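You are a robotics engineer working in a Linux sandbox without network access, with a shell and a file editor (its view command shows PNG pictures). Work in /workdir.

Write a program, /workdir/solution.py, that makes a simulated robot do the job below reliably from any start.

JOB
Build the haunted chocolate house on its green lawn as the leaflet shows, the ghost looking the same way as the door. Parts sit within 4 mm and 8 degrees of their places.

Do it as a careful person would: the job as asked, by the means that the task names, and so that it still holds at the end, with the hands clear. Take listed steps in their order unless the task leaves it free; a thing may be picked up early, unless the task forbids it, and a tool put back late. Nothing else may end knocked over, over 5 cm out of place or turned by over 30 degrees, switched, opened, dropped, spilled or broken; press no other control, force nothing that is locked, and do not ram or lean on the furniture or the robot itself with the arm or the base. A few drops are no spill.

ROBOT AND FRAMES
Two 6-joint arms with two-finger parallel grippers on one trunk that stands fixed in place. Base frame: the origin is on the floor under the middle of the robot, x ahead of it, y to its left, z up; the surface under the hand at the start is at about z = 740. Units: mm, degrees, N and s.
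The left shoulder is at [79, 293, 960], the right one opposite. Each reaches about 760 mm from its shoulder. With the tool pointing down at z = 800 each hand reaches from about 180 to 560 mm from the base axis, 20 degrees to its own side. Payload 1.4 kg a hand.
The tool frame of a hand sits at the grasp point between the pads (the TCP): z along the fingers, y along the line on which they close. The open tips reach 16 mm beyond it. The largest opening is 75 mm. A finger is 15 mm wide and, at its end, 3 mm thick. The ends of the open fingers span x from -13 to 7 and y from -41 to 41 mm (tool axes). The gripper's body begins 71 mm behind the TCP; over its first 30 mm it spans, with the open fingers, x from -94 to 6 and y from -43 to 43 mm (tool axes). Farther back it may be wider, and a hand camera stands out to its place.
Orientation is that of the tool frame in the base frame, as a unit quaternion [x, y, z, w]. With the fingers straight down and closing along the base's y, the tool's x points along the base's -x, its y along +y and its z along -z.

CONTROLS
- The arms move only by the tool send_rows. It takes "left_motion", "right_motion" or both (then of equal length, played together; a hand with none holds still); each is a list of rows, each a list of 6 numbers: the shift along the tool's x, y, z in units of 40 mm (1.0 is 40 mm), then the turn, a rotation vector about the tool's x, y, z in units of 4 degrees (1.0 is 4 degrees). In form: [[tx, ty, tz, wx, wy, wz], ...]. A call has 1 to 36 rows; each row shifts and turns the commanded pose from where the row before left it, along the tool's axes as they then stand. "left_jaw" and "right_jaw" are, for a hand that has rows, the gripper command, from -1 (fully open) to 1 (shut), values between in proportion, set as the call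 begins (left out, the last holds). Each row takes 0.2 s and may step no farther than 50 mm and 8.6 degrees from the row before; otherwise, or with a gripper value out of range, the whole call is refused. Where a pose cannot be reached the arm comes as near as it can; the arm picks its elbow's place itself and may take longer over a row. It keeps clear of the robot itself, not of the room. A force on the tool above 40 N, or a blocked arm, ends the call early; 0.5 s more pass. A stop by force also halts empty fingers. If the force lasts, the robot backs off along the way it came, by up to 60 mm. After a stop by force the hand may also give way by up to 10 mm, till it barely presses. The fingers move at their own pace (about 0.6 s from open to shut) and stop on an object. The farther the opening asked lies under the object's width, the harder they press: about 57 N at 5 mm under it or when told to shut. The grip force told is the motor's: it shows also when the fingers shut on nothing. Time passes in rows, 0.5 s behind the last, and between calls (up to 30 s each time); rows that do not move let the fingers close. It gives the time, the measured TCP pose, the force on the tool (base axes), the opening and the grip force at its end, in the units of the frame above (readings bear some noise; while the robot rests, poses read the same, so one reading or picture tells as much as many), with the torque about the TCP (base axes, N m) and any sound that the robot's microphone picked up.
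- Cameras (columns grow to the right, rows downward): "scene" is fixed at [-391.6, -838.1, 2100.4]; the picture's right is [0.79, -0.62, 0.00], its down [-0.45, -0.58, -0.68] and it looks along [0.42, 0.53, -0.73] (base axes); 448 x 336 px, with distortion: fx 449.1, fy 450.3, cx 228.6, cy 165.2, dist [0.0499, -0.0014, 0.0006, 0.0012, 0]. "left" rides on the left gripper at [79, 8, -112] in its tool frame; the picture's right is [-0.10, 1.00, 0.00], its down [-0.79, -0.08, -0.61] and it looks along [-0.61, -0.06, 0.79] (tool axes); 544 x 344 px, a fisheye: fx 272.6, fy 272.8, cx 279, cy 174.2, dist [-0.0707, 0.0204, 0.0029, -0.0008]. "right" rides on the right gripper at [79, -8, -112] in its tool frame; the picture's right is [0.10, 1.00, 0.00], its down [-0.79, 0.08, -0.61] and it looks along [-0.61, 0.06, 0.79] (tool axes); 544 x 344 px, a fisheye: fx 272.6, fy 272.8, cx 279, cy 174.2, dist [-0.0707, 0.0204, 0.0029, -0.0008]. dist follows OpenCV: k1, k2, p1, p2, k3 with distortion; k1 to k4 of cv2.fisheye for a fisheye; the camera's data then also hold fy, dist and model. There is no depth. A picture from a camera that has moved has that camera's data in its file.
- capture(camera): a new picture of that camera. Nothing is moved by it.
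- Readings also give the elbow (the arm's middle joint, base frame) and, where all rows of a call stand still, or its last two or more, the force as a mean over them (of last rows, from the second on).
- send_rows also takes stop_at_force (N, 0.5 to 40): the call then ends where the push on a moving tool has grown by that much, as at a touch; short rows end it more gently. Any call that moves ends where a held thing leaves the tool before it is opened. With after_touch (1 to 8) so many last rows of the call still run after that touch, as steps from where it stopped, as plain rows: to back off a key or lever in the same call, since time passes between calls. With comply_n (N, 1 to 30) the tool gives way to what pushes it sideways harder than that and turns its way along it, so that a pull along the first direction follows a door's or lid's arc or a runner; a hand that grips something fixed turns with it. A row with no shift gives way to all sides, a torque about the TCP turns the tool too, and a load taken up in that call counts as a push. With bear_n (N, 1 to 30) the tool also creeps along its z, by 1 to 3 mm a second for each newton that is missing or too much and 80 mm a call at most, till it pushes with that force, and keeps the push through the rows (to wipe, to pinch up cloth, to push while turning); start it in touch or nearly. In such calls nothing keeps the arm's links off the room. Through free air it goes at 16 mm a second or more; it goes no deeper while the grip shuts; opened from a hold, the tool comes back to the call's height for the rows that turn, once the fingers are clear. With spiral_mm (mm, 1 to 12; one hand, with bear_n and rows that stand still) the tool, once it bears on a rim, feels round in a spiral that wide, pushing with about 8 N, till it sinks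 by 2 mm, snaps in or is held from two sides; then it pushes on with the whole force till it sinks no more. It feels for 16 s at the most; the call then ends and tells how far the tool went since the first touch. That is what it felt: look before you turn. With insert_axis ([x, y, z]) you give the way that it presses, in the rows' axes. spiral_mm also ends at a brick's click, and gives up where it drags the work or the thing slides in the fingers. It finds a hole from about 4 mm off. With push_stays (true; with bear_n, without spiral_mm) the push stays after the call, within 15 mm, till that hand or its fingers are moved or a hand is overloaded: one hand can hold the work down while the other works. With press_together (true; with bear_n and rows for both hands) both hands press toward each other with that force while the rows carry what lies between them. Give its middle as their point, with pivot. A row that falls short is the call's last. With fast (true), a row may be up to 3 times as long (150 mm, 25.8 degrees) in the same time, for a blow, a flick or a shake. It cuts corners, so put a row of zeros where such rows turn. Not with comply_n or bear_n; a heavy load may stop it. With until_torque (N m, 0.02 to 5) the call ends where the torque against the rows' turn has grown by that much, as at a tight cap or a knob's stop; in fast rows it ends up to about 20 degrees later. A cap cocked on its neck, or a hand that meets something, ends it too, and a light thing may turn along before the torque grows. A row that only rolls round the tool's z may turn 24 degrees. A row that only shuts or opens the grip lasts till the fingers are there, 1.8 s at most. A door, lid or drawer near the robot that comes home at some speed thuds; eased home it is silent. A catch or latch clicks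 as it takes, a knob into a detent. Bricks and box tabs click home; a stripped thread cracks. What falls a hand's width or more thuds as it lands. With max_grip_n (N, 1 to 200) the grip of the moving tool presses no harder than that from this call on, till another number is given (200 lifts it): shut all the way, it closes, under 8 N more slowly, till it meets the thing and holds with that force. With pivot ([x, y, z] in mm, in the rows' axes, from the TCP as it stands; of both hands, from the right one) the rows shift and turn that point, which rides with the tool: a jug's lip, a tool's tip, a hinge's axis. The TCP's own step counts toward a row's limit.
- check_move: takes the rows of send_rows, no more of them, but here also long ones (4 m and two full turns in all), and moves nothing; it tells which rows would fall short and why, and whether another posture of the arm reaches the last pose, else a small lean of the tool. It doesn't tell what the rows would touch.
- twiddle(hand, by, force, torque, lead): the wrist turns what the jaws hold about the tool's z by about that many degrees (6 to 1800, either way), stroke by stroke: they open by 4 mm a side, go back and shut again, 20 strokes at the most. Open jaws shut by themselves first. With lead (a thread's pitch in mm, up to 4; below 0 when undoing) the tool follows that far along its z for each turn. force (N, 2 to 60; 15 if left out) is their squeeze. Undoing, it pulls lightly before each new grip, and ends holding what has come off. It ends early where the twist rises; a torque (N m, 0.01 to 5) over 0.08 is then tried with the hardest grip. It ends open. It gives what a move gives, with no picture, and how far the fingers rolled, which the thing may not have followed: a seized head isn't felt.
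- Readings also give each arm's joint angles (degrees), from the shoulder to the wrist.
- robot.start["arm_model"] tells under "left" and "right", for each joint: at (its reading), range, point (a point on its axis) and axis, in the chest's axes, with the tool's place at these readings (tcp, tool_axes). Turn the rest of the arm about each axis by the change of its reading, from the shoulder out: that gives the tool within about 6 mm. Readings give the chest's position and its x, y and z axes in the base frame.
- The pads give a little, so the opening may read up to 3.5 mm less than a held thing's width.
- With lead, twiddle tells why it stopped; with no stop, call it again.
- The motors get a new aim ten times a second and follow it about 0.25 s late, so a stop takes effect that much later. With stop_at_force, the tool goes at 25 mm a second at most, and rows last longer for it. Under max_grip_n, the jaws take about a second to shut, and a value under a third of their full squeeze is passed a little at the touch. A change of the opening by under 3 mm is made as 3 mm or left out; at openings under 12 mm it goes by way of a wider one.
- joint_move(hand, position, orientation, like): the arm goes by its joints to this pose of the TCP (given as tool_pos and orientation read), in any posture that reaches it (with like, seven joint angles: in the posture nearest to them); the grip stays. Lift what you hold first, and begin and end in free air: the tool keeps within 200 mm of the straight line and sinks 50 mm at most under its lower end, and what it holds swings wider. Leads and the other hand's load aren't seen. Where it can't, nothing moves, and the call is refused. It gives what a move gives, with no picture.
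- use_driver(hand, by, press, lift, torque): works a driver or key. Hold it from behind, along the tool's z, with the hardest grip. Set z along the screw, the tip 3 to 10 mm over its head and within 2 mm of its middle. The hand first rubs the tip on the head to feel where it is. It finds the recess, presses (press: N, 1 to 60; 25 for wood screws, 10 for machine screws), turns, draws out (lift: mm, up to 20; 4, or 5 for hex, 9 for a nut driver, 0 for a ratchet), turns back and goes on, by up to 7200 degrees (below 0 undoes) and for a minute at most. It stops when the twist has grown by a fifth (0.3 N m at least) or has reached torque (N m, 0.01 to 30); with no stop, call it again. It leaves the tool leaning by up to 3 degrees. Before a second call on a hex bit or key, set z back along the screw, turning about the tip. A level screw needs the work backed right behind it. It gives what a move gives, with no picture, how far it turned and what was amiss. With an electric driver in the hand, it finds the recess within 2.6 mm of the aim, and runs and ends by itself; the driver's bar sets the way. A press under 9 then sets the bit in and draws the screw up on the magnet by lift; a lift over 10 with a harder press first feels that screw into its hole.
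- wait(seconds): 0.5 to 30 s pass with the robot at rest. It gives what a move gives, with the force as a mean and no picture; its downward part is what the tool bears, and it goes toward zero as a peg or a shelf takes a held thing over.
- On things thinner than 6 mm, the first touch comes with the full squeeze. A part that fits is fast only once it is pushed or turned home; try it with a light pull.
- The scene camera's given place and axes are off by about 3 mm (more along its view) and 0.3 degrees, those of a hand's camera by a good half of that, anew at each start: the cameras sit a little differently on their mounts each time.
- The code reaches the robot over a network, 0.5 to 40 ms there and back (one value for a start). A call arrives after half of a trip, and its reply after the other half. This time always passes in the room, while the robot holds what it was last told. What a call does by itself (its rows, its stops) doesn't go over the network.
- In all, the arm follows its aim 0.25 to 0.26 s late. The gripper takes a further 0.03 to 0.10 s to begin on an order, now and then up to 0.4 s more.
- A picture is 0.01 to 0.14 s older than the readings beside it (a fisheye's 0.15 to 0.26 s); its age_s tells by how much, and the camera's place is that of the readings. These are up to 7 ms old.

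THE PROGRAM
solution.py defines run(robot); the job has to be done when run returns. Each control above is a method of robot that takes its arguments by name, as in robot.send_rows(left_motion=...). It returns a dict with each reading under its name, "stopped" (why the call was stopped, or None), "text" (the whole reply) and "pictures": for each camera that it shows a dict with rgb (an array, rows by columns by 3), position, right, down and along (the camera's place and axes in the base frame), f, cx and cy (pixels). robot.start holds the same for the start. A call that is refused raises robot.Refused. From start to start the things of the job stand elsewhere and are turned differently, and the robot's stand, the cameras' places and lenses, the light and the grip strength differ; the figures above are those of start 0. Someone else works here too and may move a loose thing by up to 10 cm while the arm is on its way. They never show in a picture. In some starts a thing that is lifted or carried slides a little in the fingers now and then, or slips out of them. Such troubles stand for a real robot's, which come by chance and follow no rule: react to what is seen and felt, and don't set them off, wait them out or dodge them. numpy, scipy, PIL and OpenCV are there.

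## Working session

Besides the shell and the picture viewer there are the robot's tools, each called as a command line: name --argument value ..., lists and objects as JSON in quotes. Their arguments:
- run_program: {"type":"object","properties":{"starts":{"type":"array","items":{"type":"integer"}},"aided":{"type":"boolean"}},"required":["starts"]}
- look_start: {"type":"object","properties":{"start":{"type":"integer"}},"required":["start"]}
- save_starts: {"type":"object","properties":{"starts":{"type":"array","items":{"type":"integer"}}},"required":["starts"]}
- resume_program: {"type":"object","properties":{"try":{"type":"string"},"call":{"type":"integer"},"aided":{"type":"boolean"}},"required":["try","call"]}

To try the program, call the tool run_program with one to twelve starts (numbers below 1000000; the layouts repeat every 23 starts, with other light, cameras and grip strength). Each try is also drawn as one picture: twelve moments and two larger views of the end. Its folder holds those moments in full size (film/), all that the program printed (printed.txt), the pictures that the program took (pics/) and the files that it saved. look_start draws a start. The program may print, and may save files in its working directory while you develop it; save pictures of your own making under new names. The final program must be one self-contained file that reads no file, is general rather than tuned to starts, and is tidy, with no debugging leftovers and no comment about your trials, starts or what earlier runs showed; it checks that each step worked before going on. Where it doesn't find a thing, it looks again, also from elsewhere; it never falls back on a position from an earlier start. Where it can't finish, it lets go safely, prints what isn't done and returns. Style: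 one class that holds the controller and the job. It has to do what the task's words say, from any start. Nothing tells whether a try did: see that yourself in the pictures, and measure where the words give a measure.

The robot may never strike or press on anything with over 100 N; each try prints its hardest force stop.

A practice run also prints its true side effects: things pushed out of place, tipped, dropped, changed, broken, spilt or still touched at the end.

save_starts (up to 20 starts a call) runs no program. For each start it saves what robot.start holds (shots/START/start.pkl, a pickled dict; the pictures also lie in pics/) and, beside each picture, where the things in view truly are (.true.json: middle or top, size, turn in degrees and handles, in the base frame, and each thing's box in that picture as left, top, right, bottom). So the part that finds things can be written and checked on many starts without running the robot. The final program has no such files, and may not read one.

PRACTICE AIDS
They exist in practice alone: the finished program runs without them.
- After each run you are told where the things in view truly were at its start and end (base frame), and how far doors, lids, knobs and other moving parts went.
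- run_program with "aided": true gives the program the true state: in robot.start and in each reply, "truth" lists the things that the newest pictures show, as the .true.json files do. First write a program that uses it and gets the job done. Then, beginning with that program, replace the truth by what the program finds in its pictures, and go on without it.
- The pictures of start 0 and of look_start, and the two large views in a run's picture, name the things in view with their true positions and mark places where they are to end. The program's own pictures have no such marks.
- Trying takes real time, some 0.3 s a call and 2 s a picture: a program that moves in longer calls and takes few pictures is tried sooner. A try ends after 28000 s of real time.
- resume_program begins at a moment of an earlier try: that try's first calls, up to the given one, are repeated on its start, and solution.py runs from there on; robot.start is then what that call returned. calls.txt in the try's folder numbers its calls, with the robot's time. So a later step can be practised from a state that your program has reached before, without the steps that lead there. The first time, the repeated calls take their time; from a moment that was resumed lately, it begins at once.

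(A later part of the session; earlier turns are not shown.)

```bash
cd /workdir; export OMP_NUM_THREADS=1 OPENBLAS_NUM_THREADS=1; cat > pt3.py <<'E'
exec(open('pt.py').read().split("if __name__")[0])
class C(B):
    def plan(s,th,pose,goals,margin=3):
        t=time.time();p=super().plan(th,pose,goals,margin)
        print(th.kind,pose[:3,3],margin,p and round(p.cost,1),'%.2f s'%(time.time()-t),flush=True);return p
    def drag_plan(s,g):
        p=super().drag_plan(g);print('drag',g[:2,3],p and p.cost);return p
st=int(sys.argv[1]);r=Fake(st);b=C(r);b.T=truth(st);b.o=[];b.build();print(b.o)
E
(timeout 100 python3 pt2.py 0 > /tmp/a.txt 2>&1 & timeout 60 python3 pt3.py 1 > /tmp/b.txt 2>&1; wait); cat /tmp/a.txt; head -70 /tmp/b.txt; wc /tmp/b.txt
```

```text
left None [ 13.6   6.2 139.7  -4.6  78.9 -13.5] [57.  51.7 61.5 58.8 89.6 -3. ] [396.6 196.2 839.7] [315. -90. 838.] 40.0
0 [ 21.  19.  14.   6.  -1.  -4.  -4.  -3.  -2. -10.  -5. -15.  -6.  11.  28.  28.  27.  25.  26.  27.  28.]
10 [ 21.  16.   9.  -0.   0.   2.  -0.   8.   6. -11.   1.  -8.  10.  28.  28.  28.  28.  28.  28.  28.  28.]
22 [21. 13.  3.  5. 14. 17. 24. 28. 28. 28. 28. 28. 28. 28. 28. 28. 28. 28. 28. 28. 28.]
36 [21.  9.  8. 25. 28. 28. 28. 28. 28. 28. 28. 28. 28. 28. 28. 28. 28. 28. 28. 28. 28.]
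52 [21.  6. 27. 28. 28. 28. 28. 28. 28. 28. 28. 28. 28. 28. 28. 28. 28. 28. 28. 28. 28.]
side wall [512.2 295.2 748. ] 3 3.4 1.16 s
side wall [560. 291. 748.] 3 11.9 1.51 s
moon gable [655.6 282.6 748. ] 3 None 0.00 s
moon gable [635.6 282.6 748. ] 7 None 0.00 s
moon gable [655.6 257.6 748. ] 7 None 0.00 s
moon gable [655.6 307.6 748. ] 7 None 0.00 s
moon gable [651.8 262.9 748. ] 7 None 0.00 s
moon gable [655.3 302.7 748. ] 7 None 0.00 s
moon gable [635.6 257.6 748. ] 7 None 0.00 s
moon gable [635.6 307.6 748. ] 7 None 0.00 s
moon gable [631.8 262.9 748. ] 7 None 0.00 s
moon gable [635.3 302.7 748. ] 7 None 0.00 s
moon gable [651.8 237.9 748. ] 7 None 0.00 s
moon gable [655.3 277.7 748. ] 7 None 0.00 s
moon gable [651.8 287.9 748. ] 7 None 0.00 s
moon gable [655.3 327.7 748. ] 7 None 0.00 s
moon gable [615.6 282.6 748. ] 7 None 0.00 s
moon gable [631.8 237.9 748. ] 7 None 0.00 s
moon gable [635.3 277.7 748. ] 7 None 0.00 s
moon gable [631.8 287.9 748. ] 7 None 0.00 s
moon gable [635.3 327.7 748. ] 7 None 0.00 s
moon gable [615.6 257.6 748. ] 7 None 0.00 s
moon gable [615.6 307.6 748. ] 7 None 0.00 s
moon gable [655.6 332.6 748. ] 7 None 0.00 s
moon gable [611.8 262.9 748. ] 7 None 0.00 s
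moon gable [615.3 302.7 748. ] 7 None 0.00 s
moon gable [635.6 332.6 748. ] 7 None 0.00 s
moon gable [611.8 237.9 748. ] 7 None 0.00 s
moon gable [615.3 277.7 748. ] 7 None 0.00 s
moon gable [611.8 287.9 748. ] 7 None 0.13 s
moon gable [615.3 327.7 748. ] 7 None 0.00 s
moon gable [651.8 312.9 748. ] 7 None 0.00 s
moon gable [655.3 352.7 748. ] 7 None 0.00 s
moon gable [644.  244.5 748. ] 7 None 0.00 s
moon gable [650.8 322.3 748. ] 7 None 0.00 s
moon gable [595.6 282.6 748. ] 7 None 0.00 s
moon gable [631.8 312.9 748. ] 7 None 0.00 s
moon gable [635.3 352.7 748. ] 7 None 0.00 s
moon gable [624.  244.5 748. ] 7 None 0.26 s
moon gable [630.8 322.3 748. ] 7 None 0.00 s
moon gable [615.6 332.6 748. ] 7 None 0.00 s
moon gable [644.  219.5 748. ] 7 None 0.00 s
moon gable [650.8 297.3 748. ] 7 None 0.00 s
moon gable [644.  269.5 748. ] 7 None 0.13 s
moon gable [650.8 347.3 748. ] 7 None 0.00 s
moon gable [595.6 257.6 748. ] 7 None 0.00 s
moon gable [595.6 307.6 748. ] 7 None 0.00 s
moon gable [591.8 262.9 748. ] 7 None 0.55 s
moon gable [595.3 302.7 748. ] 7 None 0.00 s
moon gable [624.  219.5 748. ] 7 None 0.14 s
moon gable [630.8 297.3 748. ] 7 None 0.00 s
moon gable [624.  269.5 748. ] 7 None 0.41 s
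moon gable [630.8 347.3 748. ] 7 None 0.00 s
moon gable [611.8 312.9 748. ] 7 None 0.42 s
moon gable [615.3 352.7 748. ] 7 None 0.00 s
moon gable [591.8 237.9 748. ] 7 None 0.00 s
moon gable [595.3 277.7 748. ] 7 None 0.00 s
moon gable [591.8 287.9 748. ] 7 None 0.71 s
moon gable [595.3 327.7 748. ] 7 None 0.00 s
moon gable [604.  244.5 748. ] 7 None 0.59 s
moon gable [610.8 322.3 748. ] 7 None 0.32 s
moon gable [604.  219.5 748. ] 7 None 0.47 s
moon gable [610.8 297.3 748. ] 7 None 0.47 s
moon gable [604.  269.5 748. ] 7 None 0.54 s
moon gable [610.8 347.3 748. ] 7 None 0.00 s
moon gable [644.  294.5 748. ] 7 None 0.27 s
moon gable [650.8 372.3 748. ] 7 None 0.00 s
moon gable [595.6 332.6 748. ] 7 None 0.00 s
moon gable [575.6 282.6 748. ] 7 None 0.39 s
moon gable [624.  294.5 748. ] 7 None 0.40 s
 157 1491 6737 /tmp/b.txt
```

```bash
cd /workdir; export OMP_NUM_THREADS=1 OPENBLAS_NUM_THREADS=1; python3 - <<'E'
s=open('src/p3.py').read()
a=s.index('        ways = []\n'); b=s.index('    def opening(')
s=s[:a]+'''        ways = []
        for heading, room, postures in zip(headings, clear, joints):
            safe = np.minimum.accumulate(room) > min(room[0], 3) - 0.4
            for k in np.flatnonzero(safe & (room >= FREE_AIR) & (WAY_STEPS >= 35)):
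                cost = (6 / (room[1:k + 1].clip(0, 12) + 1)).sum() / 5 + 1 - heading[2] + abs(WAY_STEPS[k] - 65) / 150
                ways.append((cost, heading * WAY_STEPS[k], postures[k]))
        for cost, way, posture in sorted(ways, key=lambda way: way[0])[:25]:
            if self.in_free_air(arm, posture, gap, obstacles, load):
                return cost, way
        return None

    def in_free_air(self, arm, posture, gap, obstacles, load):
        """Whether the shoulder can lift the hand clear of everything from here."""
        lifted = posture - np.outer([0, 2, 4, 7, 10, 14, 19], [0, 1, 0, 0, 0, 0])
        return self.clearance(arm, lifted, gap, obstacles, load).min() >= FREE_AIR - 2

'''+s[b:]
s=s.replace('''        room = self.clearance(arm, start[None], arm.gap, obstacles, load)[0]
        if room >= FREE_AIR - 2:
            return
        raised = shift(z=RISE * (room < 1)) @ tool
''','''        if self.in_free_air(arm, start, arm.gap, obstacles, load):
            return
        raised = shift(z=RISE * (self.clearance(arm, start[None], arm.gap, obstacles, load)[0] < 1)) @ tool
''')
s=s.replace('''            rooms = joint_room(self.joints_for(arm, np.array([pose, *goals])[:, None] @ poses))
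''','''            tools = np.array([pose, *goals])[:, None] @ poses
            rooms = np.minimum(*(joint_room(self.joints_for(arm, shift(z=z) @ tools)) for z in (0, 2 * RISE)))
''')
s=s.replace("((0, 0), (10, 10), (22, 10), (10, 22), (22, 22), (36, 36), (52, 52))","((0, 0), (10, 10), (22, 10), (10, 22), (22, 22), (36, 22), (22, 36), (36, 36), (55, 55))")
open('src/p3.py','w').write(s)
s=open('src/p4.py').read()
s=s.replace('''    def drag_plan(self, goal):
        start = self.block.pose
        step = as_step(between(start, goal))
        clear = self.is_bare(self.block, [start @ as_pose(share * step) for share in (0.3, 0.55, 0.8, 1)], 4)
        return clear and self.plan(self.block, start, [goal])
''','''    def block_can_slide(self, goal):
        step = as_step(between(self.block.pose, goal))
        return self.is_bare(self.block, [self.block.pose @ as_pose(share * step) for share in (0.3, 0.55, 0.8, 1)], 4)
''')
s=s.replace('''            self.block.pose = goal = shift(x, y) @ start @ turn(Z, heading)
''','''            goal = shift(x, y) @ start @ turn(Z, heading)
            if not self.block_can_slide(goal):
                continue
            self.block.pose = goal
''').replace("served and self.drag_plan(goal)","served and self.plan(self.block, start, [goal])").replace("plan = self.drag_plan(self.block_home)","plan = self.block_can_slide(self.block_home) and self.plan(self.block, self.block.pose, [self.block_home])")
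open('src/p4.py','w').write(s)
E
cat > ptall.sh <<'E'
#!/bin/bash
export OMP_NUM_THREADS=1 OPENBLAS_NUM_THREADS=1
mkdir -p /tmp/pt; echo $@ | tr ' ' '\n' | xargs -P 2 -I{} sh -c 'timeout 150 python3 pt.py {} > /tmp/pt/{}.txt 2>&1 || echo {} TIMEOUT/ERR >> /tmp/pt/{}.txt'
for s in $@; do uniq -c /tmp/pt/$s.txt | tail -12 | cut -c6-; done
E
chmod +x ptall.sh; ./ptall.sh 0 1 2 3 4 5 6 7 8 9 10 11
```

```text
 8 there is no clear way
 1 Not done: ghost, pumpkin
 1 0 sim 258 s, 113 calls, 70 pics, cpu 41 side:l-8/24 c3.1 side:l-8/16 c3.5 moon:l-16/24 c3.8 door:l-16/24 c3.6 roof:l-55/24 c5.9 towe:r-16/24 c3.6 spir:r-16/24 c3.8 tomb:l+8/24 c4.6 tomb:l-40/24 c8.0 ghos:l-8/24 c3.6 ghos:l-8/24 c3.6 ghos:l-8/24 c3.6 ghos:l-8/24 c3.6 ghos:l-8/24 c3.6 ghos:l-8/24 c3.6 ghos:l-8/24 c3.6 ghos:l-8/24 c3.6
 1 1 TIMEOUT/ERR
 1 2 sim 332 s, 149 calls, 92 pics, cpu 31 side:l+0/24 c3.1 side:l+0/16 c3.5 DRAG[ -9. -18.   0.] bloc:l+0/6 c4.4 moon:l-8/24 c3.9 door:l-16/24 c3.7 roof:l-48/24 c6.3 towe:l-32/24 c3.9 spir:l-24/24 c4.1 tomb:l+0/24 c4.7 DRAG[  3. -47. -12.] bloc:l+0/6 c4.4 tomb:l+40/24 c8.1 ghos:l+0/24 c3.7 pump:l+8/24 c4.9
 1 3 TIMEOUT/ERR
 1 4 TIMEOUT/ERR
 1 5 TIMEOUT/ERR
 8 no hand can bring the moon gable to its place
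 1 Not done: moon gable, door gable, roof, tower, spire, tombstone, tombstone, ghost, pumpkin
 1 6 sim 83 s, 34 calls, 22 pics, cpu 8 side:l-24/24 c3.4 side:l-8/16 c3.6
 1 7 TIMEOUT/ERR
 1 8 TIMEOUT/ERR
 1 9 sim 325 s, 136 calls, 84 pics, cpu 34 side:l+0/24 c3.2 side:l+0/16 c3.6 moon:l-8/24 c3.8 door:l+0/24 c3.6 roof:r-40/24 c5.0 towe:r-16/24 c3.3 spir:r-16/24 c3.8 tomb:l+8/24 c4.7 tomb:l-40/24 c8.9 ghos:r+8/24 c4.1 pump:r+16/24 c5.2
 1 10 sim 344 s, 144 calls, 88 pics, cpu 39 side:l-8/24 c3.3 side:l+0/16 c3.5 moon:l-16/24 c3.7 door:l+0/24 c3.9 roof:r-24/24 c4.1 towe:r-8/24 c3.1 spir:r+0/24 c3.6 tomb:l+8/24 c5.1 DRAG[ 0.  0. 24.] bloc:l+0/6 c4.3 tomb:l-40/24 c7.2 ghos:r-8/24 c3.8 pump:r+0/24 c4.4
 8 no hand can bring the moon gable to its place
 1 Not done: moon gable, door gable, roof, tower, spire, tombstone, tombstone, ghost, pumpkin
 1 11 sim 81 s, 34 calls, 22 pics, cpu 5 side:l-24/24 c3.6 side:l-32/24 c4.4
```

```bash
cd /workdir; export OMP_NUM_THREADS=1 OPENBLAS_NUM_THREADS=1; cat > pt4.py <<'E'
# table of berths for step k of layout st, all earlier steps put in place
exec(open('pt.py').read().split("if __name__")[0])
st,k=int(sys.argv[1]),int(sys.argv[2]);r=Fake(st);b=B(r);b.T=truth(st);b.o=[]
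for th in b.things:
    if th.parent is None: b.seek(th,0)
for th,base,spot in b.steps[:k]: th.parent,th.pose=base,b.seats(th,spot)[0]
th,base,spot=b.steps[k];goals=b.place(base)@b.seats(th,spot)
def why(arm,pose,g):
    tool=pose@g.pose;m=joint_room(b.joints_for(arm,tool))
    if not m>2: return 'ik'
    gap,room=b.opening(arm,th,pose,g)
    if room<1.5: return 'rm'
    be=b.berth(arm,th,pose,g)
    if be: return '%.1f'%be.cost
    return 'em' if not b.way_out(arm,tool,gap,b.obstacles(th)+b.bulk(th,pose)) else 'ld'
G=b.grasps(th);n=len(LEANS);order=np.argsort(LEANS)
for h in sys.argv[3:]:
  arm=b.arms[h];print(h,' '*14,' '.join('%4d'%LEANS[i] for i in order))
  for j in range(0,len(G),n):
    print(G[j].pose[:3,3],G[j].pose[:2,0],G[j].width)
    for name,p in [('pick',b.place(th))]+[('goal%d'%i,g) for i,g in enumerate(goals[:2])]:
        print('%19s'%name,' '.join('%4s'%why(arm,p,G[j+i]) for i in order))
E
python3 pt4.py 0 8 left;python3 pt4.py 6 2 left; python3 pt4.py 11 2 left; timeout 100 python3 pt2.py 0
```

```text
left                 -55  -48  -40  -32  -24  -16   -8    0    8   16   24   32   40   48   55
[ 0.  0. 36.] [-1.  0.] 8
               pick   ik   ik   ik   ik   ik   ik   ik   ik   ik   ik   ik  4.9  3.2  2.7  2.7
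              goal0   ik   ik   ik   rm   rm   rm   rm   rm   rm   rm   rm   rm   rm   rm   rm
              goal1   rm   rm   rm   rm   rm   rm   rm   rm   rm   rm   rm   rm   rm   rm   rm
[ 0.  0. 36.] [ 1. -0.] 8
               pick  1.9  1.9  1.8  1.8  1.8  1.7  1.7  1.6  1.7  1.7  1.8  1.9  2.1  3.0   ik
              goal0   rm   rm   rm   rm   rm   rm   rm   rm   rm   rm   rm   rm   rm   rm   rm
              goal1   ik   ik   ik   rm   rm   rm   rm   rm   rm   rm   rm   rm   rm   rm   rm
[ 0.  0. 32.] [-0. -1.] 30
               pick   rm  2.4  2.8   rm   rm  2.4  2.0  1.9  2.0  2.2  2.3  2.4  2.4   rm   ik
              goal0  2.8  3.0  2.9   rm   rm   rm   rm   rm   rm   rm   rm   ik   ik   ik   ik
              goal1   ik   ik   ik   ik   ik   ik   ik   ik   ik   ik   ik   ik   ik   ik   ik
[ 0.  0. 32.] [0. 1.] 30
               pick   ik   ik   ik   ik   ik   ik   ik   ik   ik   ik  4.2   rm   rm   rm   rm
              goal0   ik   ik   ik   ik   ik   ik   ik   ik   ik   ik   ik   ik   ik   ik   ik
              goal1  2.8  3.0  2.9   rm   rm   rm   rm   rm   rm   rm   rm   ik   ik   ik   ik
left                 -55  -48  -40  -32  -24  -16   -8    0    8   16   24   32   40   48   55
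[ 0.  0. 88.] [-1.  0.] 8
               pick   ik   ik   ik   ik   ik   ik   ik   ik   ik   ik   ik   ik   ik   ik   ik
              goal0   ik   ik   ik   ik   ik   ik   ik   ik   ik   em   ik   ik   ik   ik   ik
              goal1   ik   ik   ik   ik   ik   ik   ik   ik   ik   ik   ik   ik   ik   ik   ik
[ 0.  0. 88.] [ 1. -0.] 8
               pick  1.5  1.5  1.5  1.6  1.6  1.6  2.5   ik   ik   ik   ik   ik   ik   ik   ik
              goal0   ik   ik   ik   ik   ik   ik   ik   ik   ik   ik   ik   ik   ik   ik   ik
              goal1   ik   ik   ik   ik   ik   ik   ik   ik   ik   em   ik   ik   ik   ik   ik
left                 -55  -48  -40  -32  -24  -16   -8    0    8   16   24   32   40   48   55
[ 0.  0. 88.] [-1.  0.] 8
               pick   ik   ik   ik   ik   ik   ik   ik   ik   ik   ik   ik   ik   ik   ik   ik
              goal0   ik   ik   ik   ik   ik   ik   ik   ik   ik   ik   ik   ik   ik   ik   ik
              goal1  1.8  1.8  1.8  1.8  1.9  1.9  2.0  2.2   ik   ik   ik   ik   ik   ik   ik
[ 0.  0. 88.] [ 1. -0.] 8
               pick   ik   ik   ik   ik   ik   ik   ik   ik   ik   ik   ik   ik   ik   ik   ik
              goal0  1.8  1.8  1.8  1.8  1.9  1.9  2.0  2.2   ik   ik   ik   ik   ik   ik   ik
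              goal1   ik   ik   ik   ik   ik   ik   ik   ik   ik   ik   ik   ik   ik   ik   ik
left None [ 11.5   5.  141.8  -5.2  77.6 -15.1] [57.  51.7 61.5 58.8 89.6 -3. ] [390.3 207.6 837.1] [315. -90. 838.] 40.0
0 [ 28.  28.  25.  16.   6.  -2.  -3.  -3.  -2.  -6.  -6. -19. -10.   7.  26.  28.  28.  25.  26.  27.  28.]
10 [ 28.  27.  19.  10.   0.   5.   0.   2.  14.  -6.  -1. -12.   5.  25.  28.  28.  28.  28.  28.  28.  28.]
22 [28. 24. 14.  7.  9. 18. 21. 28. 28. 26. 28. 28. 28. 28. 28. 28. 28. 28. 28. 28. 28.]
36 [28. 20.  9. 23. 28. 28. 28. 28. 28. 28. 28. 28. 28. 28. 28. 28. 28. 28. 28. 28. 28.]
52 [28. 17. 18. 28. 28. 28. 28. 28. 28. 28. 28. 28. 28. 28. 28. 28. 28. 28. 28. 28. 28.]
```

```bash
cd /workdir; export OMP_NUM_THREADS=1 OPENBLAS_NUM_THREADS=1; sed -i 's/^LEANS = .*/LEANS = range(-72, 73, 8)/' src/p2.py; sed -i "s/('tombstone', (-96, -60, 6, 0)), ('tombstone', (-54, -60, 6, 0))/('tombstone', (-54, -60, 6, 0)), ('tombstone', (-96, -60, 6, 0))/" src/p2.py; sed -i 's/balls.append((88, 0, -124, 30, 0))/balls.append((88, 0, -124, 28, 0))/' src/p1.py
cat > pt5.py <<'E'
# for each layout and step: lean ranges feasible at the place (per hand / grasp), and at the pick
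exec(open('pt.py').read().split("if __name__")[0])
def runs(l):
    if not l: return '-'
    l=sorted(set(l));return '%d..%d'%(l[0],l[-1]) if len(l)>1 else str(l[0])
for st in map(int,sys.argv[2:]):
  r=Fake(st);b=B(r);b.T=truth(st);b.o=[]
  for th in b.things:
    if th.parent is None: b.seek(th,0)
  print(st,as_step(b.lawn.pose)[[0,1,5]].round(),as_step(b.block.pose)[[0,1,5]].round())
  for k,(th,base,spot) in enumerate(b.steps):
    if str(k) in sys.argv[1].split(','):
      goals=b.place(base)@b.seats(th,spot);o=''
      for h,arm in b.arms.items():
        for w in sorted({g.width for g in b.grasps(th)}):
          res=[]
          for ps in ([b.place(th)],goals[:1]):
            ok=[]
            for g in b.grasps(th):
              if g.width==w and g.pose[0,3]==0:
                if any(b.berth(arm,th,p,g) for p in ps): ok.append(round(np.degrees(np.arccos(-g.pose[2,2]))*np.sign(g.pose[2,0])))
            res.append(ok)
          if res[1]: o+=' %s w%d pick %s place %s both %s |'%(h[0],w,runs(res[0]),runs(res[1]),runs(set(res[0])&set(res[1])))
      print('   ',k,th.kind,o,flush=True)
    th.parent,th.pose=base,b.seats(th,spot)[0]
E
(python3 pt5.py 0,1,2,3,7,8 0 1 2 3 4 5 6 7 8 9 10 > /tmp/a.txt 2>&1 & python3 pt5.py 0,1,2,3,7,8 11 12 13 14 15 16 17 18 19 20 21 22 > /tmp/b.txt 2>&1; wait); cat /tmp/a.txt /tmp/b.txt | sed 's/pick/pk/g;s/place/pl/g;s/both/=/g;s/tombstone/T/;s/side wall/S/;s/ gable//'
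```

```text
0 [ 433.  119. -121.] [ 411.  413. -111.]
    0 S  l w8 pk -64..32 pl -56..8 = -56..8 | l w72 pk -64..8 pl -56..56 = -56..8 | r w72 pk - pl -56..-40 = - |
    1 S  l w8 pk -64..56 pl -56..8 = -56..8 | l w72 pk -64..0 pl -56..56 = -56..0 | r w8 pk - pl -56..48 = - | r w72 pk - pl -64..-16 = - |
    2 moon  l w8 pk -72..64 pl -64..56 = -64..56 | r w8 pk - pl -72..-32 = - |
    3 door  l w8 pk -72..64 pl -64..56 = -64..56 | r w8 pk - pl -72..-32 = - |
    7 T  l w30 pk -56..48 pl -56..-40 = -56..-40 |
    8 T  l w8 pk -56..56 pl 8..40 = 8..40 | l w30 pk -48..40 pl -56..-32 = -48..-32 |
1 [509.  31. -24.] [560. 291. -95.]
    0 S  l w8 pk -56..64 pl -56..48 = -56..48 | l w72 pk -64..-8 pl -64..0 = -64..-8 | r w8 pk - pl -56..-16 = - | r w72 pk - pl -64..64 = - |
    1 S  l w72 pk -64..-16 pl -56..-16 = -56..-16 | r w8 pk - pl -56..-32 = - | r w72 pk - pl -56..24 = - |
    2 moon  l w8 pk - pl -72..-8 = - |
    3 door  l w8 pk - pl -72..-8 = - | r w8 pk - pl -72..56 = - |
    7 T  r w30 pk - pl -56..-40 = - |
    8 T  l w8 pk -48..48 pl -56..-24 = -48..-24 | l w30 pk -56..16 pl -32..24 = -32..16 | r w8 pk - pl -56..56 = - | r w30 pk - pl -56..-32 = - |
2 [461. 221.  -1.] [444. 469. -62.]
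    0 S  l w8 pk -56..64 pl -40..56 = -40..56 | l w72 pk -64..8 pl -64..24 = -64..8 | r w8 pk - pl -56..-40 = - |
    1 S  l w8 pk -56..64 pl -56..48 = -56..48 | l w72 pk -64..0 pl -56..8 = -56..0 |
    2 moon  l w8 pk -32..24 pl -56..16 = -32..16 |
    3 door  l w8 pk -56..56 pl -72..8 = -56..8 | r w8 pk - pl -72..-56 = - |
    7 T  l w30 pk -56..32 pl 40 = - | r w30 pk - pl -56..-40 = - |
    8 T  l w8 pk -56..48 pl -56..-24 = -56..-24 | l w30 pk -48..32 pl -8..48 = -8..32 | r w8 pk - pl -56..48 = - | r w30 pk - pl -48..-32 = - |
3 [ 436.  110. -103.] [471. 386. -97.]
    0 S  l w8 pk -56..64 pl -56..8 = -56..8 | l w72 pk -64..8 pl -48..48 = -48..8 | r w72 pk - pl -56..-40 = - |
    1 S  l w8 pk -56..48 pl -56..8 = -56..8 | l w72 pk -64..0 pl -56..24 = -56..0 | r w8 pk - pl -56..48 = - | r w72 pk - pl -64..-16 = - |
    2 moon  l w8 pk -72..64 pl -64..56 = -64..56 | r w8 pk - pl -72..-40 = - |
    3 door  l w8 pk -72..64 pl -64..56 = -64..56 | r w8 pk - pl -72..-24 = - |
    7 T  l w30 pk -56..32 pl -56..-40 = -56..-40 | r w30 pk - pl -56..48 = - |
    8 T  l w8 pk -48..48 pl -48..40 = -48..40 | l w30 pk -56..32 pl -56..-32 = -56..-32 |
4 [413. 122.  87.] [408. 395. -78.]
    0 S  l w8 pk -48..64 pl -56..16 = -48..16 | l w72 pk -64..8 pl -56..56 = -56..8 | r w8 pk - pl -56..0 = - | r w72 pk - pl -16..0 = - |
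    1 S  l w8 pk -56..64 pl -64..24 = -56..24 | l w72 pk -64..0 pl -56..56 = -56..0 | r w8 pk - pl -64..40 = - | r w72 pk - pl -56..-24 = - |
    2 moon  l w8 pk -56..56 pl -72..56 = -56..56 | r w8 pk - pl -72..-8 = - |
    3 door  l w8 pk -56..64 pl -72..56 = -56..56 | r w8 pk - pl -72..-24 = - |
    7 T 
    8 T  l w30 pk -16..40 pl -8 = -8 | r w8 pk - pl -56..-24 = - |
5 [551. 160.   1.] [ 505.  455. -100.]
    0 S  l w8 pk -48..48 pl -64..56 = -48..48 | l w72 pk -64..8 pl -64..8 = -64..8 | r w8 pk - pl -56..-48 = - | r w72 pk - pl -64..-56 = - |
    1 S  l w72 pk -64..-8 pl -56..-24 = -56..-24 |
    2 moon  l w8 pk - pl -72..-8 = - |
    3 door  l w8 pk -72..72 pl -72..-8 = -72..-8 | r w8 pk - pl -72..-56 = - |
    7 T  r w30 pk - pl -56..-40 = - |
    8 T  l w8 pk -56..32 pl -56..-24 = -56..-24 | l w30 pk -56..24 pl -8..16 = -8..16 | r w8 pk - pl -56..-24 = - | r w30 pk - pl -56..-32 = - |
6 [ 504.  167. -112.] [ 458.  460. -116.]
    0 S  l w8 pk -64..16 pl -56..-16 = -56..-16 | l w72 pk -64..48 pl -56..56 = -56..48 |
    1 S  l w8 pk -64..16 pl -56..-8 = -56..-8 | l w72 pk -64..0 pl -48..48 = -48..0 | r w72 pk - pl -64..-40 = - |
    2 moon  r w8 pk - pl -72..-64 = - |
    3 door  l w8 pk -72..0 pl -64..56 = -64..0 | r w8 pk - pl -72..-48 = - |
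    7 T  l w30 pk -56..48 pl -56..-40 = -56..-40 |
    8 T  l w8 pk -56..32 pl -24..32 = -24..32 | l w30 pk -56..48 pl -56..-32 = -56..-32 |
7 [524. 207. 176.] [473. 420. -95.]
    0 S  l w72 pk -64..8 pl -56..-40 = -56..-40 |
    1 S  l w8 pk -56..56 pl -40..48 = -40..48 | l w72 pk -64..0 pl -64..0 = -64..0 | r w8 pk - pl -64..-56 = - | r w72 pk - pl -64 = - |
    2 moon  l w8 pk 48..64 pl -72..-16 = - | r w8 pk - pl -72..-64 = - |
    3 door  l w8 pk -72..64 pl -72..-16 = -72..-16 |
    7 T 
    8 T 
8 [497. 182. -26.] [479. 469. -74.]
    0 S  l w8 pk -56..64 pl -56..56 = -56..56 | l w72 pk -64..8 pl -64..16 = -64..8 | r w8 pk - pl -56..-48 = - |
    1 S  l w8 pk -64..64 pl -56..56 = -56..56 | l w72 pk -64..0 pl -56..-8 = -56..-8 | r w8 pk - pl -56 = - |
    2 moon  l w8 pk - pl -72..0 = - |
    3 door  l w8 pk -56..24 pl -72..8 = -56..8 |
    7 T  l w30 pk -56..24 pl -56..48 = -56..-40 | r w30 pk - pl -56..-40 = - |
    8 T  l w8 pk -48..48 pl -56..-24 = -48..-24 | l w30 pk -56..24 pl -56..48 = -56..24 | r w30 pk - pl -56..-32 = - |
9 [418.  98. -93.] [440. 348. -83.]
    0 S  l w8 pk -48..64 pl -56..16 = -48..16 | l w72 pk -64..8 pl -32..40 = -32..8 | r w8 pk - pl -56..-48 = - | r w72 pk - pl -56..-40 = - |
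    1 S  l w8 pk -48..64 pl -56..8 = -48..8 | l w72 pk -64..0 pl -56..24 = -56..0 | r w8 pk - pl -56..-16 = - | r w72 pk - pl -40..-16 = - |
    2 moon  l w8 pk -48..40 pl -48..56 = -48..40 | r w8 pk - pl -72..-40 = - |
    3 door  l w8 pk -56..56 pl -64..56 = -56..56 | r w8 pk - pl -72..-24 = - |
    7 T  l w30 pk -32..40 pl -56..-40 = - | r w30 pk - pl -56..40 = - |
    8 T  l w8 pk -48..48 pl -48..40 = -48..40 | l w30 pk -56..40 pl -56..-32 = -56..-32 | r w30 pk - pl -56..48 = - |
10 [ 404.   48. -163.] [346. 340. -64.]
    0 S  l w8 pk -64..64 pl -56..0 = -56..0 | l w72 pk -16..8 pl -56..-8 = -16..-8 | r w8 pk -64 pl -64..64 = -64 | r w72 pk - pl -56..-24 = - |
    1 S  l w8 pk -64..64 pl -56..8 = -56..8 | l w72 pk -56..0 pl -64..56 = -56..0 | r w8 pk - pl -64..64 = - | r w72 pk - pl -64..0 = - |
    2 moon  l w8 pk -72..72 pl -72..48 = -72..48 | r w8 pk - pl -72..-8 = - |
    3 door  l w8 pk -64..72 pl -72..16 = -64..16 | r w8 pk - pl -72..-16 = - |
    7 T  l w30 pk 0..40 pl -48..-40 = - |
    8 T  l w8 pk -56..40 pl 8 = 8 | l w30 pk 0..40 pl -48..-32 = - |
11 [541. 132. 103.] [ 566.  409. -105.]
    0 S  l w8 pk -56..64 pl -64..-16 = -56..-16 | l w72 pk -64..-8 pl -56..-16 = -56..-16 | r w8 pk - pl -64..-32 = - |
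    1 S  l w8 pk -56..64 pl -64..0 = -56..0 | l w72 pk -64..-24 pl -64..56 = -64..-24 | r w8 pk - pl -64..-48 = - |
    2 moon  l w8 pk - pl -72..0 = - | r w8 pk - pl -72..56 = - |
    3 door  l w8 pk - pl -72..48 = - |
    7 T 
    8 T 
12 [432. 210.  96.] [ 451.  513. -107.]
    0 S  l w8 pk -64..16 pl -64..16 = -64..16 | l w72 pk -64..8 pl -56..56 = -56..8 | r w8 pk - pl -64..-24 = - | r w72 pk - pl -64..-24 = - |
    1 S  l w8 pk -64..8 pl -64..24 = -64..8 | l w72 pk -64..0 pl -64..56 = -64..0 | r w8 pk - pl -64..-56 = - | r w72 pk - pl -56..-48 = - |
    2 moon  l w8 pk -72..-16 pl -72..56 = -72..-16 | r w8 pk - pl -72..-32 = - |
    3 door  l w8 pk -72..0 pl -72..56 = -72..0 | r w8 pk - pl -72..-48 = - |
    7 T 
    8 T  l w8 pk -56..32 pl 8 = 8 | l w30 pk -56..48 pl -8..0 = -8..0 | r w8 pk - pl -56..-48 = - |
13 [ 563.  252. -177.] [ 546.  477. -104.]
    0 S 
    1 S  l w8 pk -56..48 pl -56..48 = -56..48 | l w72 pk -64..-16 pl -64..-16 = -64..-16 |
    2 moon  l w8 pk - pl -72..-32 = - |
    3 door  l w8 pk -72..56 pl -72..-32 = -72..-64 |
    7 T 
    8 T 
14 [497. 115.  99.] [487. 390. -87.]
    0 S  l w8 pk -56..64 pl -40..-8 = -40..-8 | l w72 pk -64..8 pl -56..-8 = -56..-8 | r w8 pk - pl -40..-16 = - | r w72 pk - pl -48..48 = - |
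    1 S  l w8 pk -56..64 pl -64..8 = -56..8 | l w72 pk -64..0 pl -64..56 = -64..0 | r w8 pk - pl -64..-40 = - | r w72 pk - pl -56..-40 = - |
    2 moon  l w8 pk - pl -72..8 = - | r w8 pk - pl -72..-24 = - |
    3 door  l w8 pk -64..64 pl -72..56 = -64..56 | r w8 pk - pl -72..48 = - |
    7 T 
    8 T 
15 [428. 184. 176.] [398. 431. -98.]
    0 S  l w8 pk -56..64 pl -56..56 = -56..56 | l w72 pk -56..8 pl -56..0 = -56..0 | r w8 pk - pl -64..-48 = - | r w72 pk - pl -56 = - |
    1 S  l w8 pk -56..64 pl -56..56 = -56..56 | l w72 pk -64..0 pl -64..16 = -64..0 | r w8 pk - pl -64..-32 = - | r w72 pk - pl -64..48 = - |
    2 moon  l w8 pk -72..72 pl -72..8 = -72..8 | r w8 pk - pl -72..-32 = - |
    3 door  l w8 pk -72..72 pl -72..8 = -72..8 | r w8 pk - pl -72..-64 = - |
    7 T  l w30 pk -56..40 pl -48..40 = -48..40 |
    8 T  l w30 pk -8..40 pl -48..40 = -8..40 |
16 [ 485.   50. -175.] [ 556.  347. -120.]
    0 S  l w8 pk -64..8 pl -56..48 = -56..-32 | l w72 pk -64..0 pl -56..-24 = -56..-24 | r w72 pk - pl -56..-32 = - |
    1 S  l w8 pk -64..40 pl -56..0 = -56..-16 | l w72 pk -64..-24 pl -64..-8 = -64..-24 | r w8 pk - pl -64..32 = - | r w72 pk - pl -64..-16 = - |
    2 moon  l w8 pk - pl -72..-24 = - | r w8 pk - pl -72..-24 = - |
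    3 door  l w8 pk -72..48 pl -72..-8 = -72..-56 | r w8 pk - pl -72..-32 = - |
    7 T  l w30 pk -56..8 pl -48..48 = -48..-40 |
    8 T 
17 [563. 106. 175.] [489. 310. -86.]
    0 S 
    1 S  l w8 pk -56..64 pl -40..48 = -40..48 | l w72 pk -64..0 pl -64..-16 = -64..-16 | r w8 pk - pl -64..-40 = - | r w72 pk - pl -64..-40 = - |
    2 moon  l w8 pk - pl -72..-32 = - | r w8 pk - pl -72..-48 = - |
    3 door  l w8 pk -56..48 pl -72..-32 = -56..-32 | r w8 pk - pl -72..-64 = - |
    7 T 
    8 T 
18 [418. 149. 173.] [483. 391. -63.]
    0 S  l w8 pk -64..64 pl -56..56 = -56..56 | l w72 pk -64..8 pl -56..0 = -56..0 | r w8 pk - pl -64..-40 = - | r w72 pk - pl -56..-40 = - |
    1 S  l w8 pk -64..64 pl -48..56 = -48..56 | l w72 pk -64..0 pl -64..16 = -64..0 | r w8 pk - pl -64..-16 = - | r w72 pk - pl -64..56 = - |
    2 moon  l w8 pk -64..64 pl -72..8 = -64..-32 | r w8 pk - pl -72..-24 = - |
    3 door  l w8 pk -72..72 pl -72..8 = -72..8 | r w8 pk - pl -72..40 = - |
    7 T  l w30 pk -56..32 pl -48..40 = -48..-40 |
    8 T  l w30 pk -48..24 pl -48..48 = -48..24 |
19 [455.  56. -84.] [445. 288. -89.]
    0 S  l w8 pk -48..64 pl -56..8 = -48..8 | l w72 pk -64..8 pl -32..16 = -32..8 | r w8 pk -56 pl -56..-40 = -56 | r w72 pk - pl -56..-40 = - |
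    1 S  l w8 pk -56..64 pl -56..-8 = -56..-8 | l w72 pk -64..0 pl -56..-8 = -56..-8 | r w8 pk - pl -56..-16 = - | r w72 pk - pl -64..40 = - |
    2 moon  l w8 pk -48..48 pl -40..56 = -40..48 | r w8 pk - pl -72..-48 = - |
    3 door  l w8 pk -56..64 pl -64..48 = -56..48 | r w8 pk - pl -72..-16 = - |
    7 T  l w30 pk -56..40 pl -56..-40 = -56..-40 | r w30 pk - pl -56..-40 = - |
    8 T  l w8 pk -56..48 pl -48..40 = -48..40 | l w30 pk -56..40 pl -56..-32 = -56..-32 | r w30 pk - pl -56..-32 = - |
20 [449.  64.  -8.] [418. 332. -69.]
    0 S  l w8 pk -64..64 pl -56..48 = -56..48 | l w72 pk -64..8 pl -48..16 = -48..8 | r w8 pk - pl -56..-8 = - | r w72 pk - pl -48..48 = - |
    1 S  l w8 pk -64..64 pl -64..64 = -64..64 | l w72 pk -64..0 pl -56..0 = -56..0 | r w8 pk - pl -56..-24 = - | r w72 pk - pl -56..-32 = - |
    2 moon  l w8 pk -72..72 pl -72..8 = -72..8 | r w8 pk - pl -72..40 = - |
    3 door  l w8 pk -72..72 pl -72..0 = -72..0 | r w8 pk - pl -72..-8 = - |
    7 T  r w30 pk - pl -56..-40 = - |
    8 T  l w8 pk -56..48 pl -48..-24 = -48..-24 | l w30 pk -56..40 pl -8..24 = -8..24 | r w8 pk - pl -48..32 = - | r w30 pk -56..-48 pl -40..-32 = - |
21 [544. 170.  -3.] [512. 403. -85.]
    0 S  l w8 pk -56..64 pl -56..48 = -56..48 | l w72 pk -64..8 pl -64..8 = -64..8 | r w8 pk - pl -56..-48 = - | r w72 pk - pl -64 = - |
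    1 S  l w72 pk -64..-8 pl -56..-24 = -56..-24 |
    2 moon  l w8 pk - pl -72..-8 = - |
    3 door  l w8 pk - pl -72..-8 = - | r w8 pk - pl -72..-56 = - |
    7 T  r w30 pk - pl -56..-40 = - |
    8 T  l w8 pk -40..48 pl -56..-24 = -40..-24 | l w30 pk -56..24 pl -8..24 = -8..24 | r w8 pk - pl -56..-32 = - | r w30 pk - pl -56..-32 = - |
22 [476.  77. 108.] [ 339.  393. -100.]
    0 S  l w8 pk -48..56 pl -64..-8 = -48..-8 | l w72 pk -8..8 pl -56..-16 = - | r w8 pk - pl -64..-8 = - | r w72 pk - pl -56..56 = - |
    1 S  l w8 pk -48..56 pl -64..16 = -48..16 | l w72 pk -32..0 pl -64..8 = -32..0 | r w8 pk - pl -64..-24 = - | r w72 pk - pl -56..24 = - |
    2 moon  l w8 pk -72..72 pl -72..0 = -72..0 | r w8 pk - pl -72..56 = - |
    3 door  l w8 pk -72..72 pl -72..-16 = -72..-16 | r w8 pk - pl -72 = - |
    7 T 
    8 T 
```

```bash
cd /workdir; ls -t v | head -40; ls runs/005_start2/pics | head -40
```

```text
m.png
m2.png
scene_b.png
scene_a.png
000_left.json
000_left.png
000_right.json
000_right.png
000_scene.json
000_scene.png
005_left.json
005_left.png
007_left.json
007_left.png
009_left.json
009_left.png
011_left.json
011_left.png
013_left.json
013_left.png
016_left.json
016_left.png
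018_left.json
018_left.png
020_left.json
020_left.png
022_left.json
022_left.png
024_left.json
024_left.png
```

```bash
cd /workdir; python3 -c "
import cv2,glob
from montage import mont
f=sorted(glob.glob('runs/004_start2/pics/0*_[lr]*.png'))[2:];print(f)
cv2.imwrite('v/m.png',mont([cv2.imread(x) for x in f[:12]],3,.8))"
```

```text
['runs/004_start2/pics/003_left.png', 'runs/004_start2/pics/005_left.png', 'runs/004_start2/pics/008_left.png', 'runs/004_start2/pics/010_left.png', 'runs/004_start2/pics/012_left.png', 'runs/004_start2/pics/014_left.png']
```

View /workdir/v/m.png

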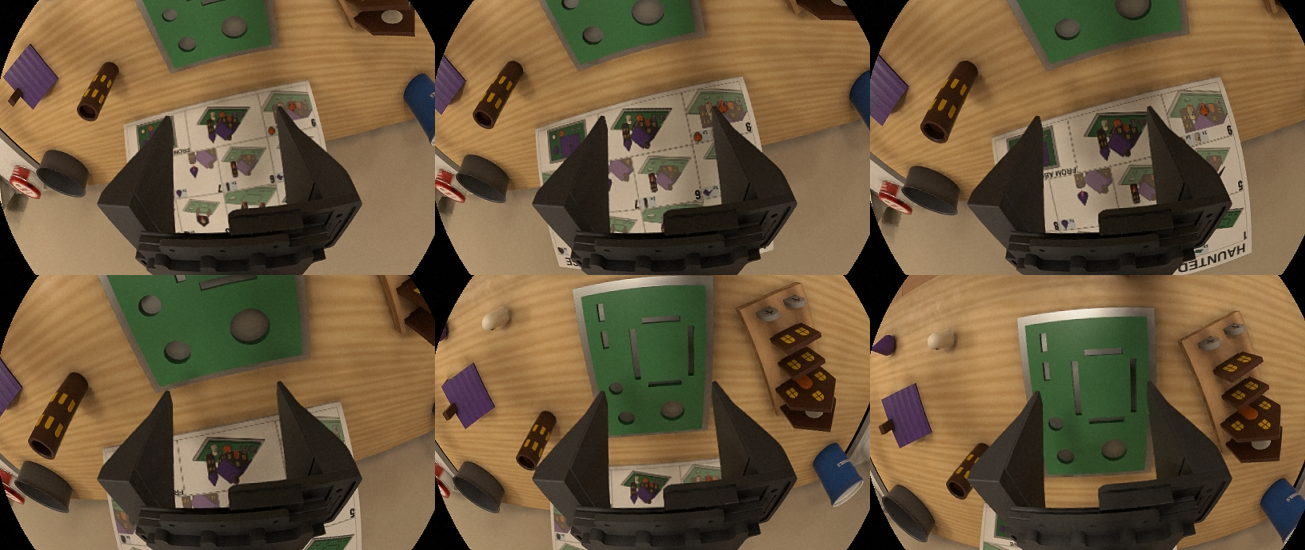

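```bash
cd /workdir; python3 -c "
import cv2,glob
from montage import mont
f=sorted(glob.glob('runs/005_start2/pics/0*_[lr]*.png'))[2:];print(f)
cv2.imwrite('v/m.png',mont([cv2.rotate(cv2.imread(x),cv2.ROTATE_180) for x in f[:12]],3,1))"
```

```text
['runs/005_start2/pics/005_left.png', 'runs/005_start2/pics/007_left.png', 'runs/005_start2/pics/009_left.png', 'runs/005_start2/pics/011_left.png', 'runs/005_start2/pics/013_left.png', 'runs/005_start2/pics/016_left.png', 'runs/005_start2/pics/018_left.png', 'runs/005_start2/pics/020_left.png', 'runs/005_start2/pics/022_left.png', 'runs/005_start2/pics/024_left.png']
```

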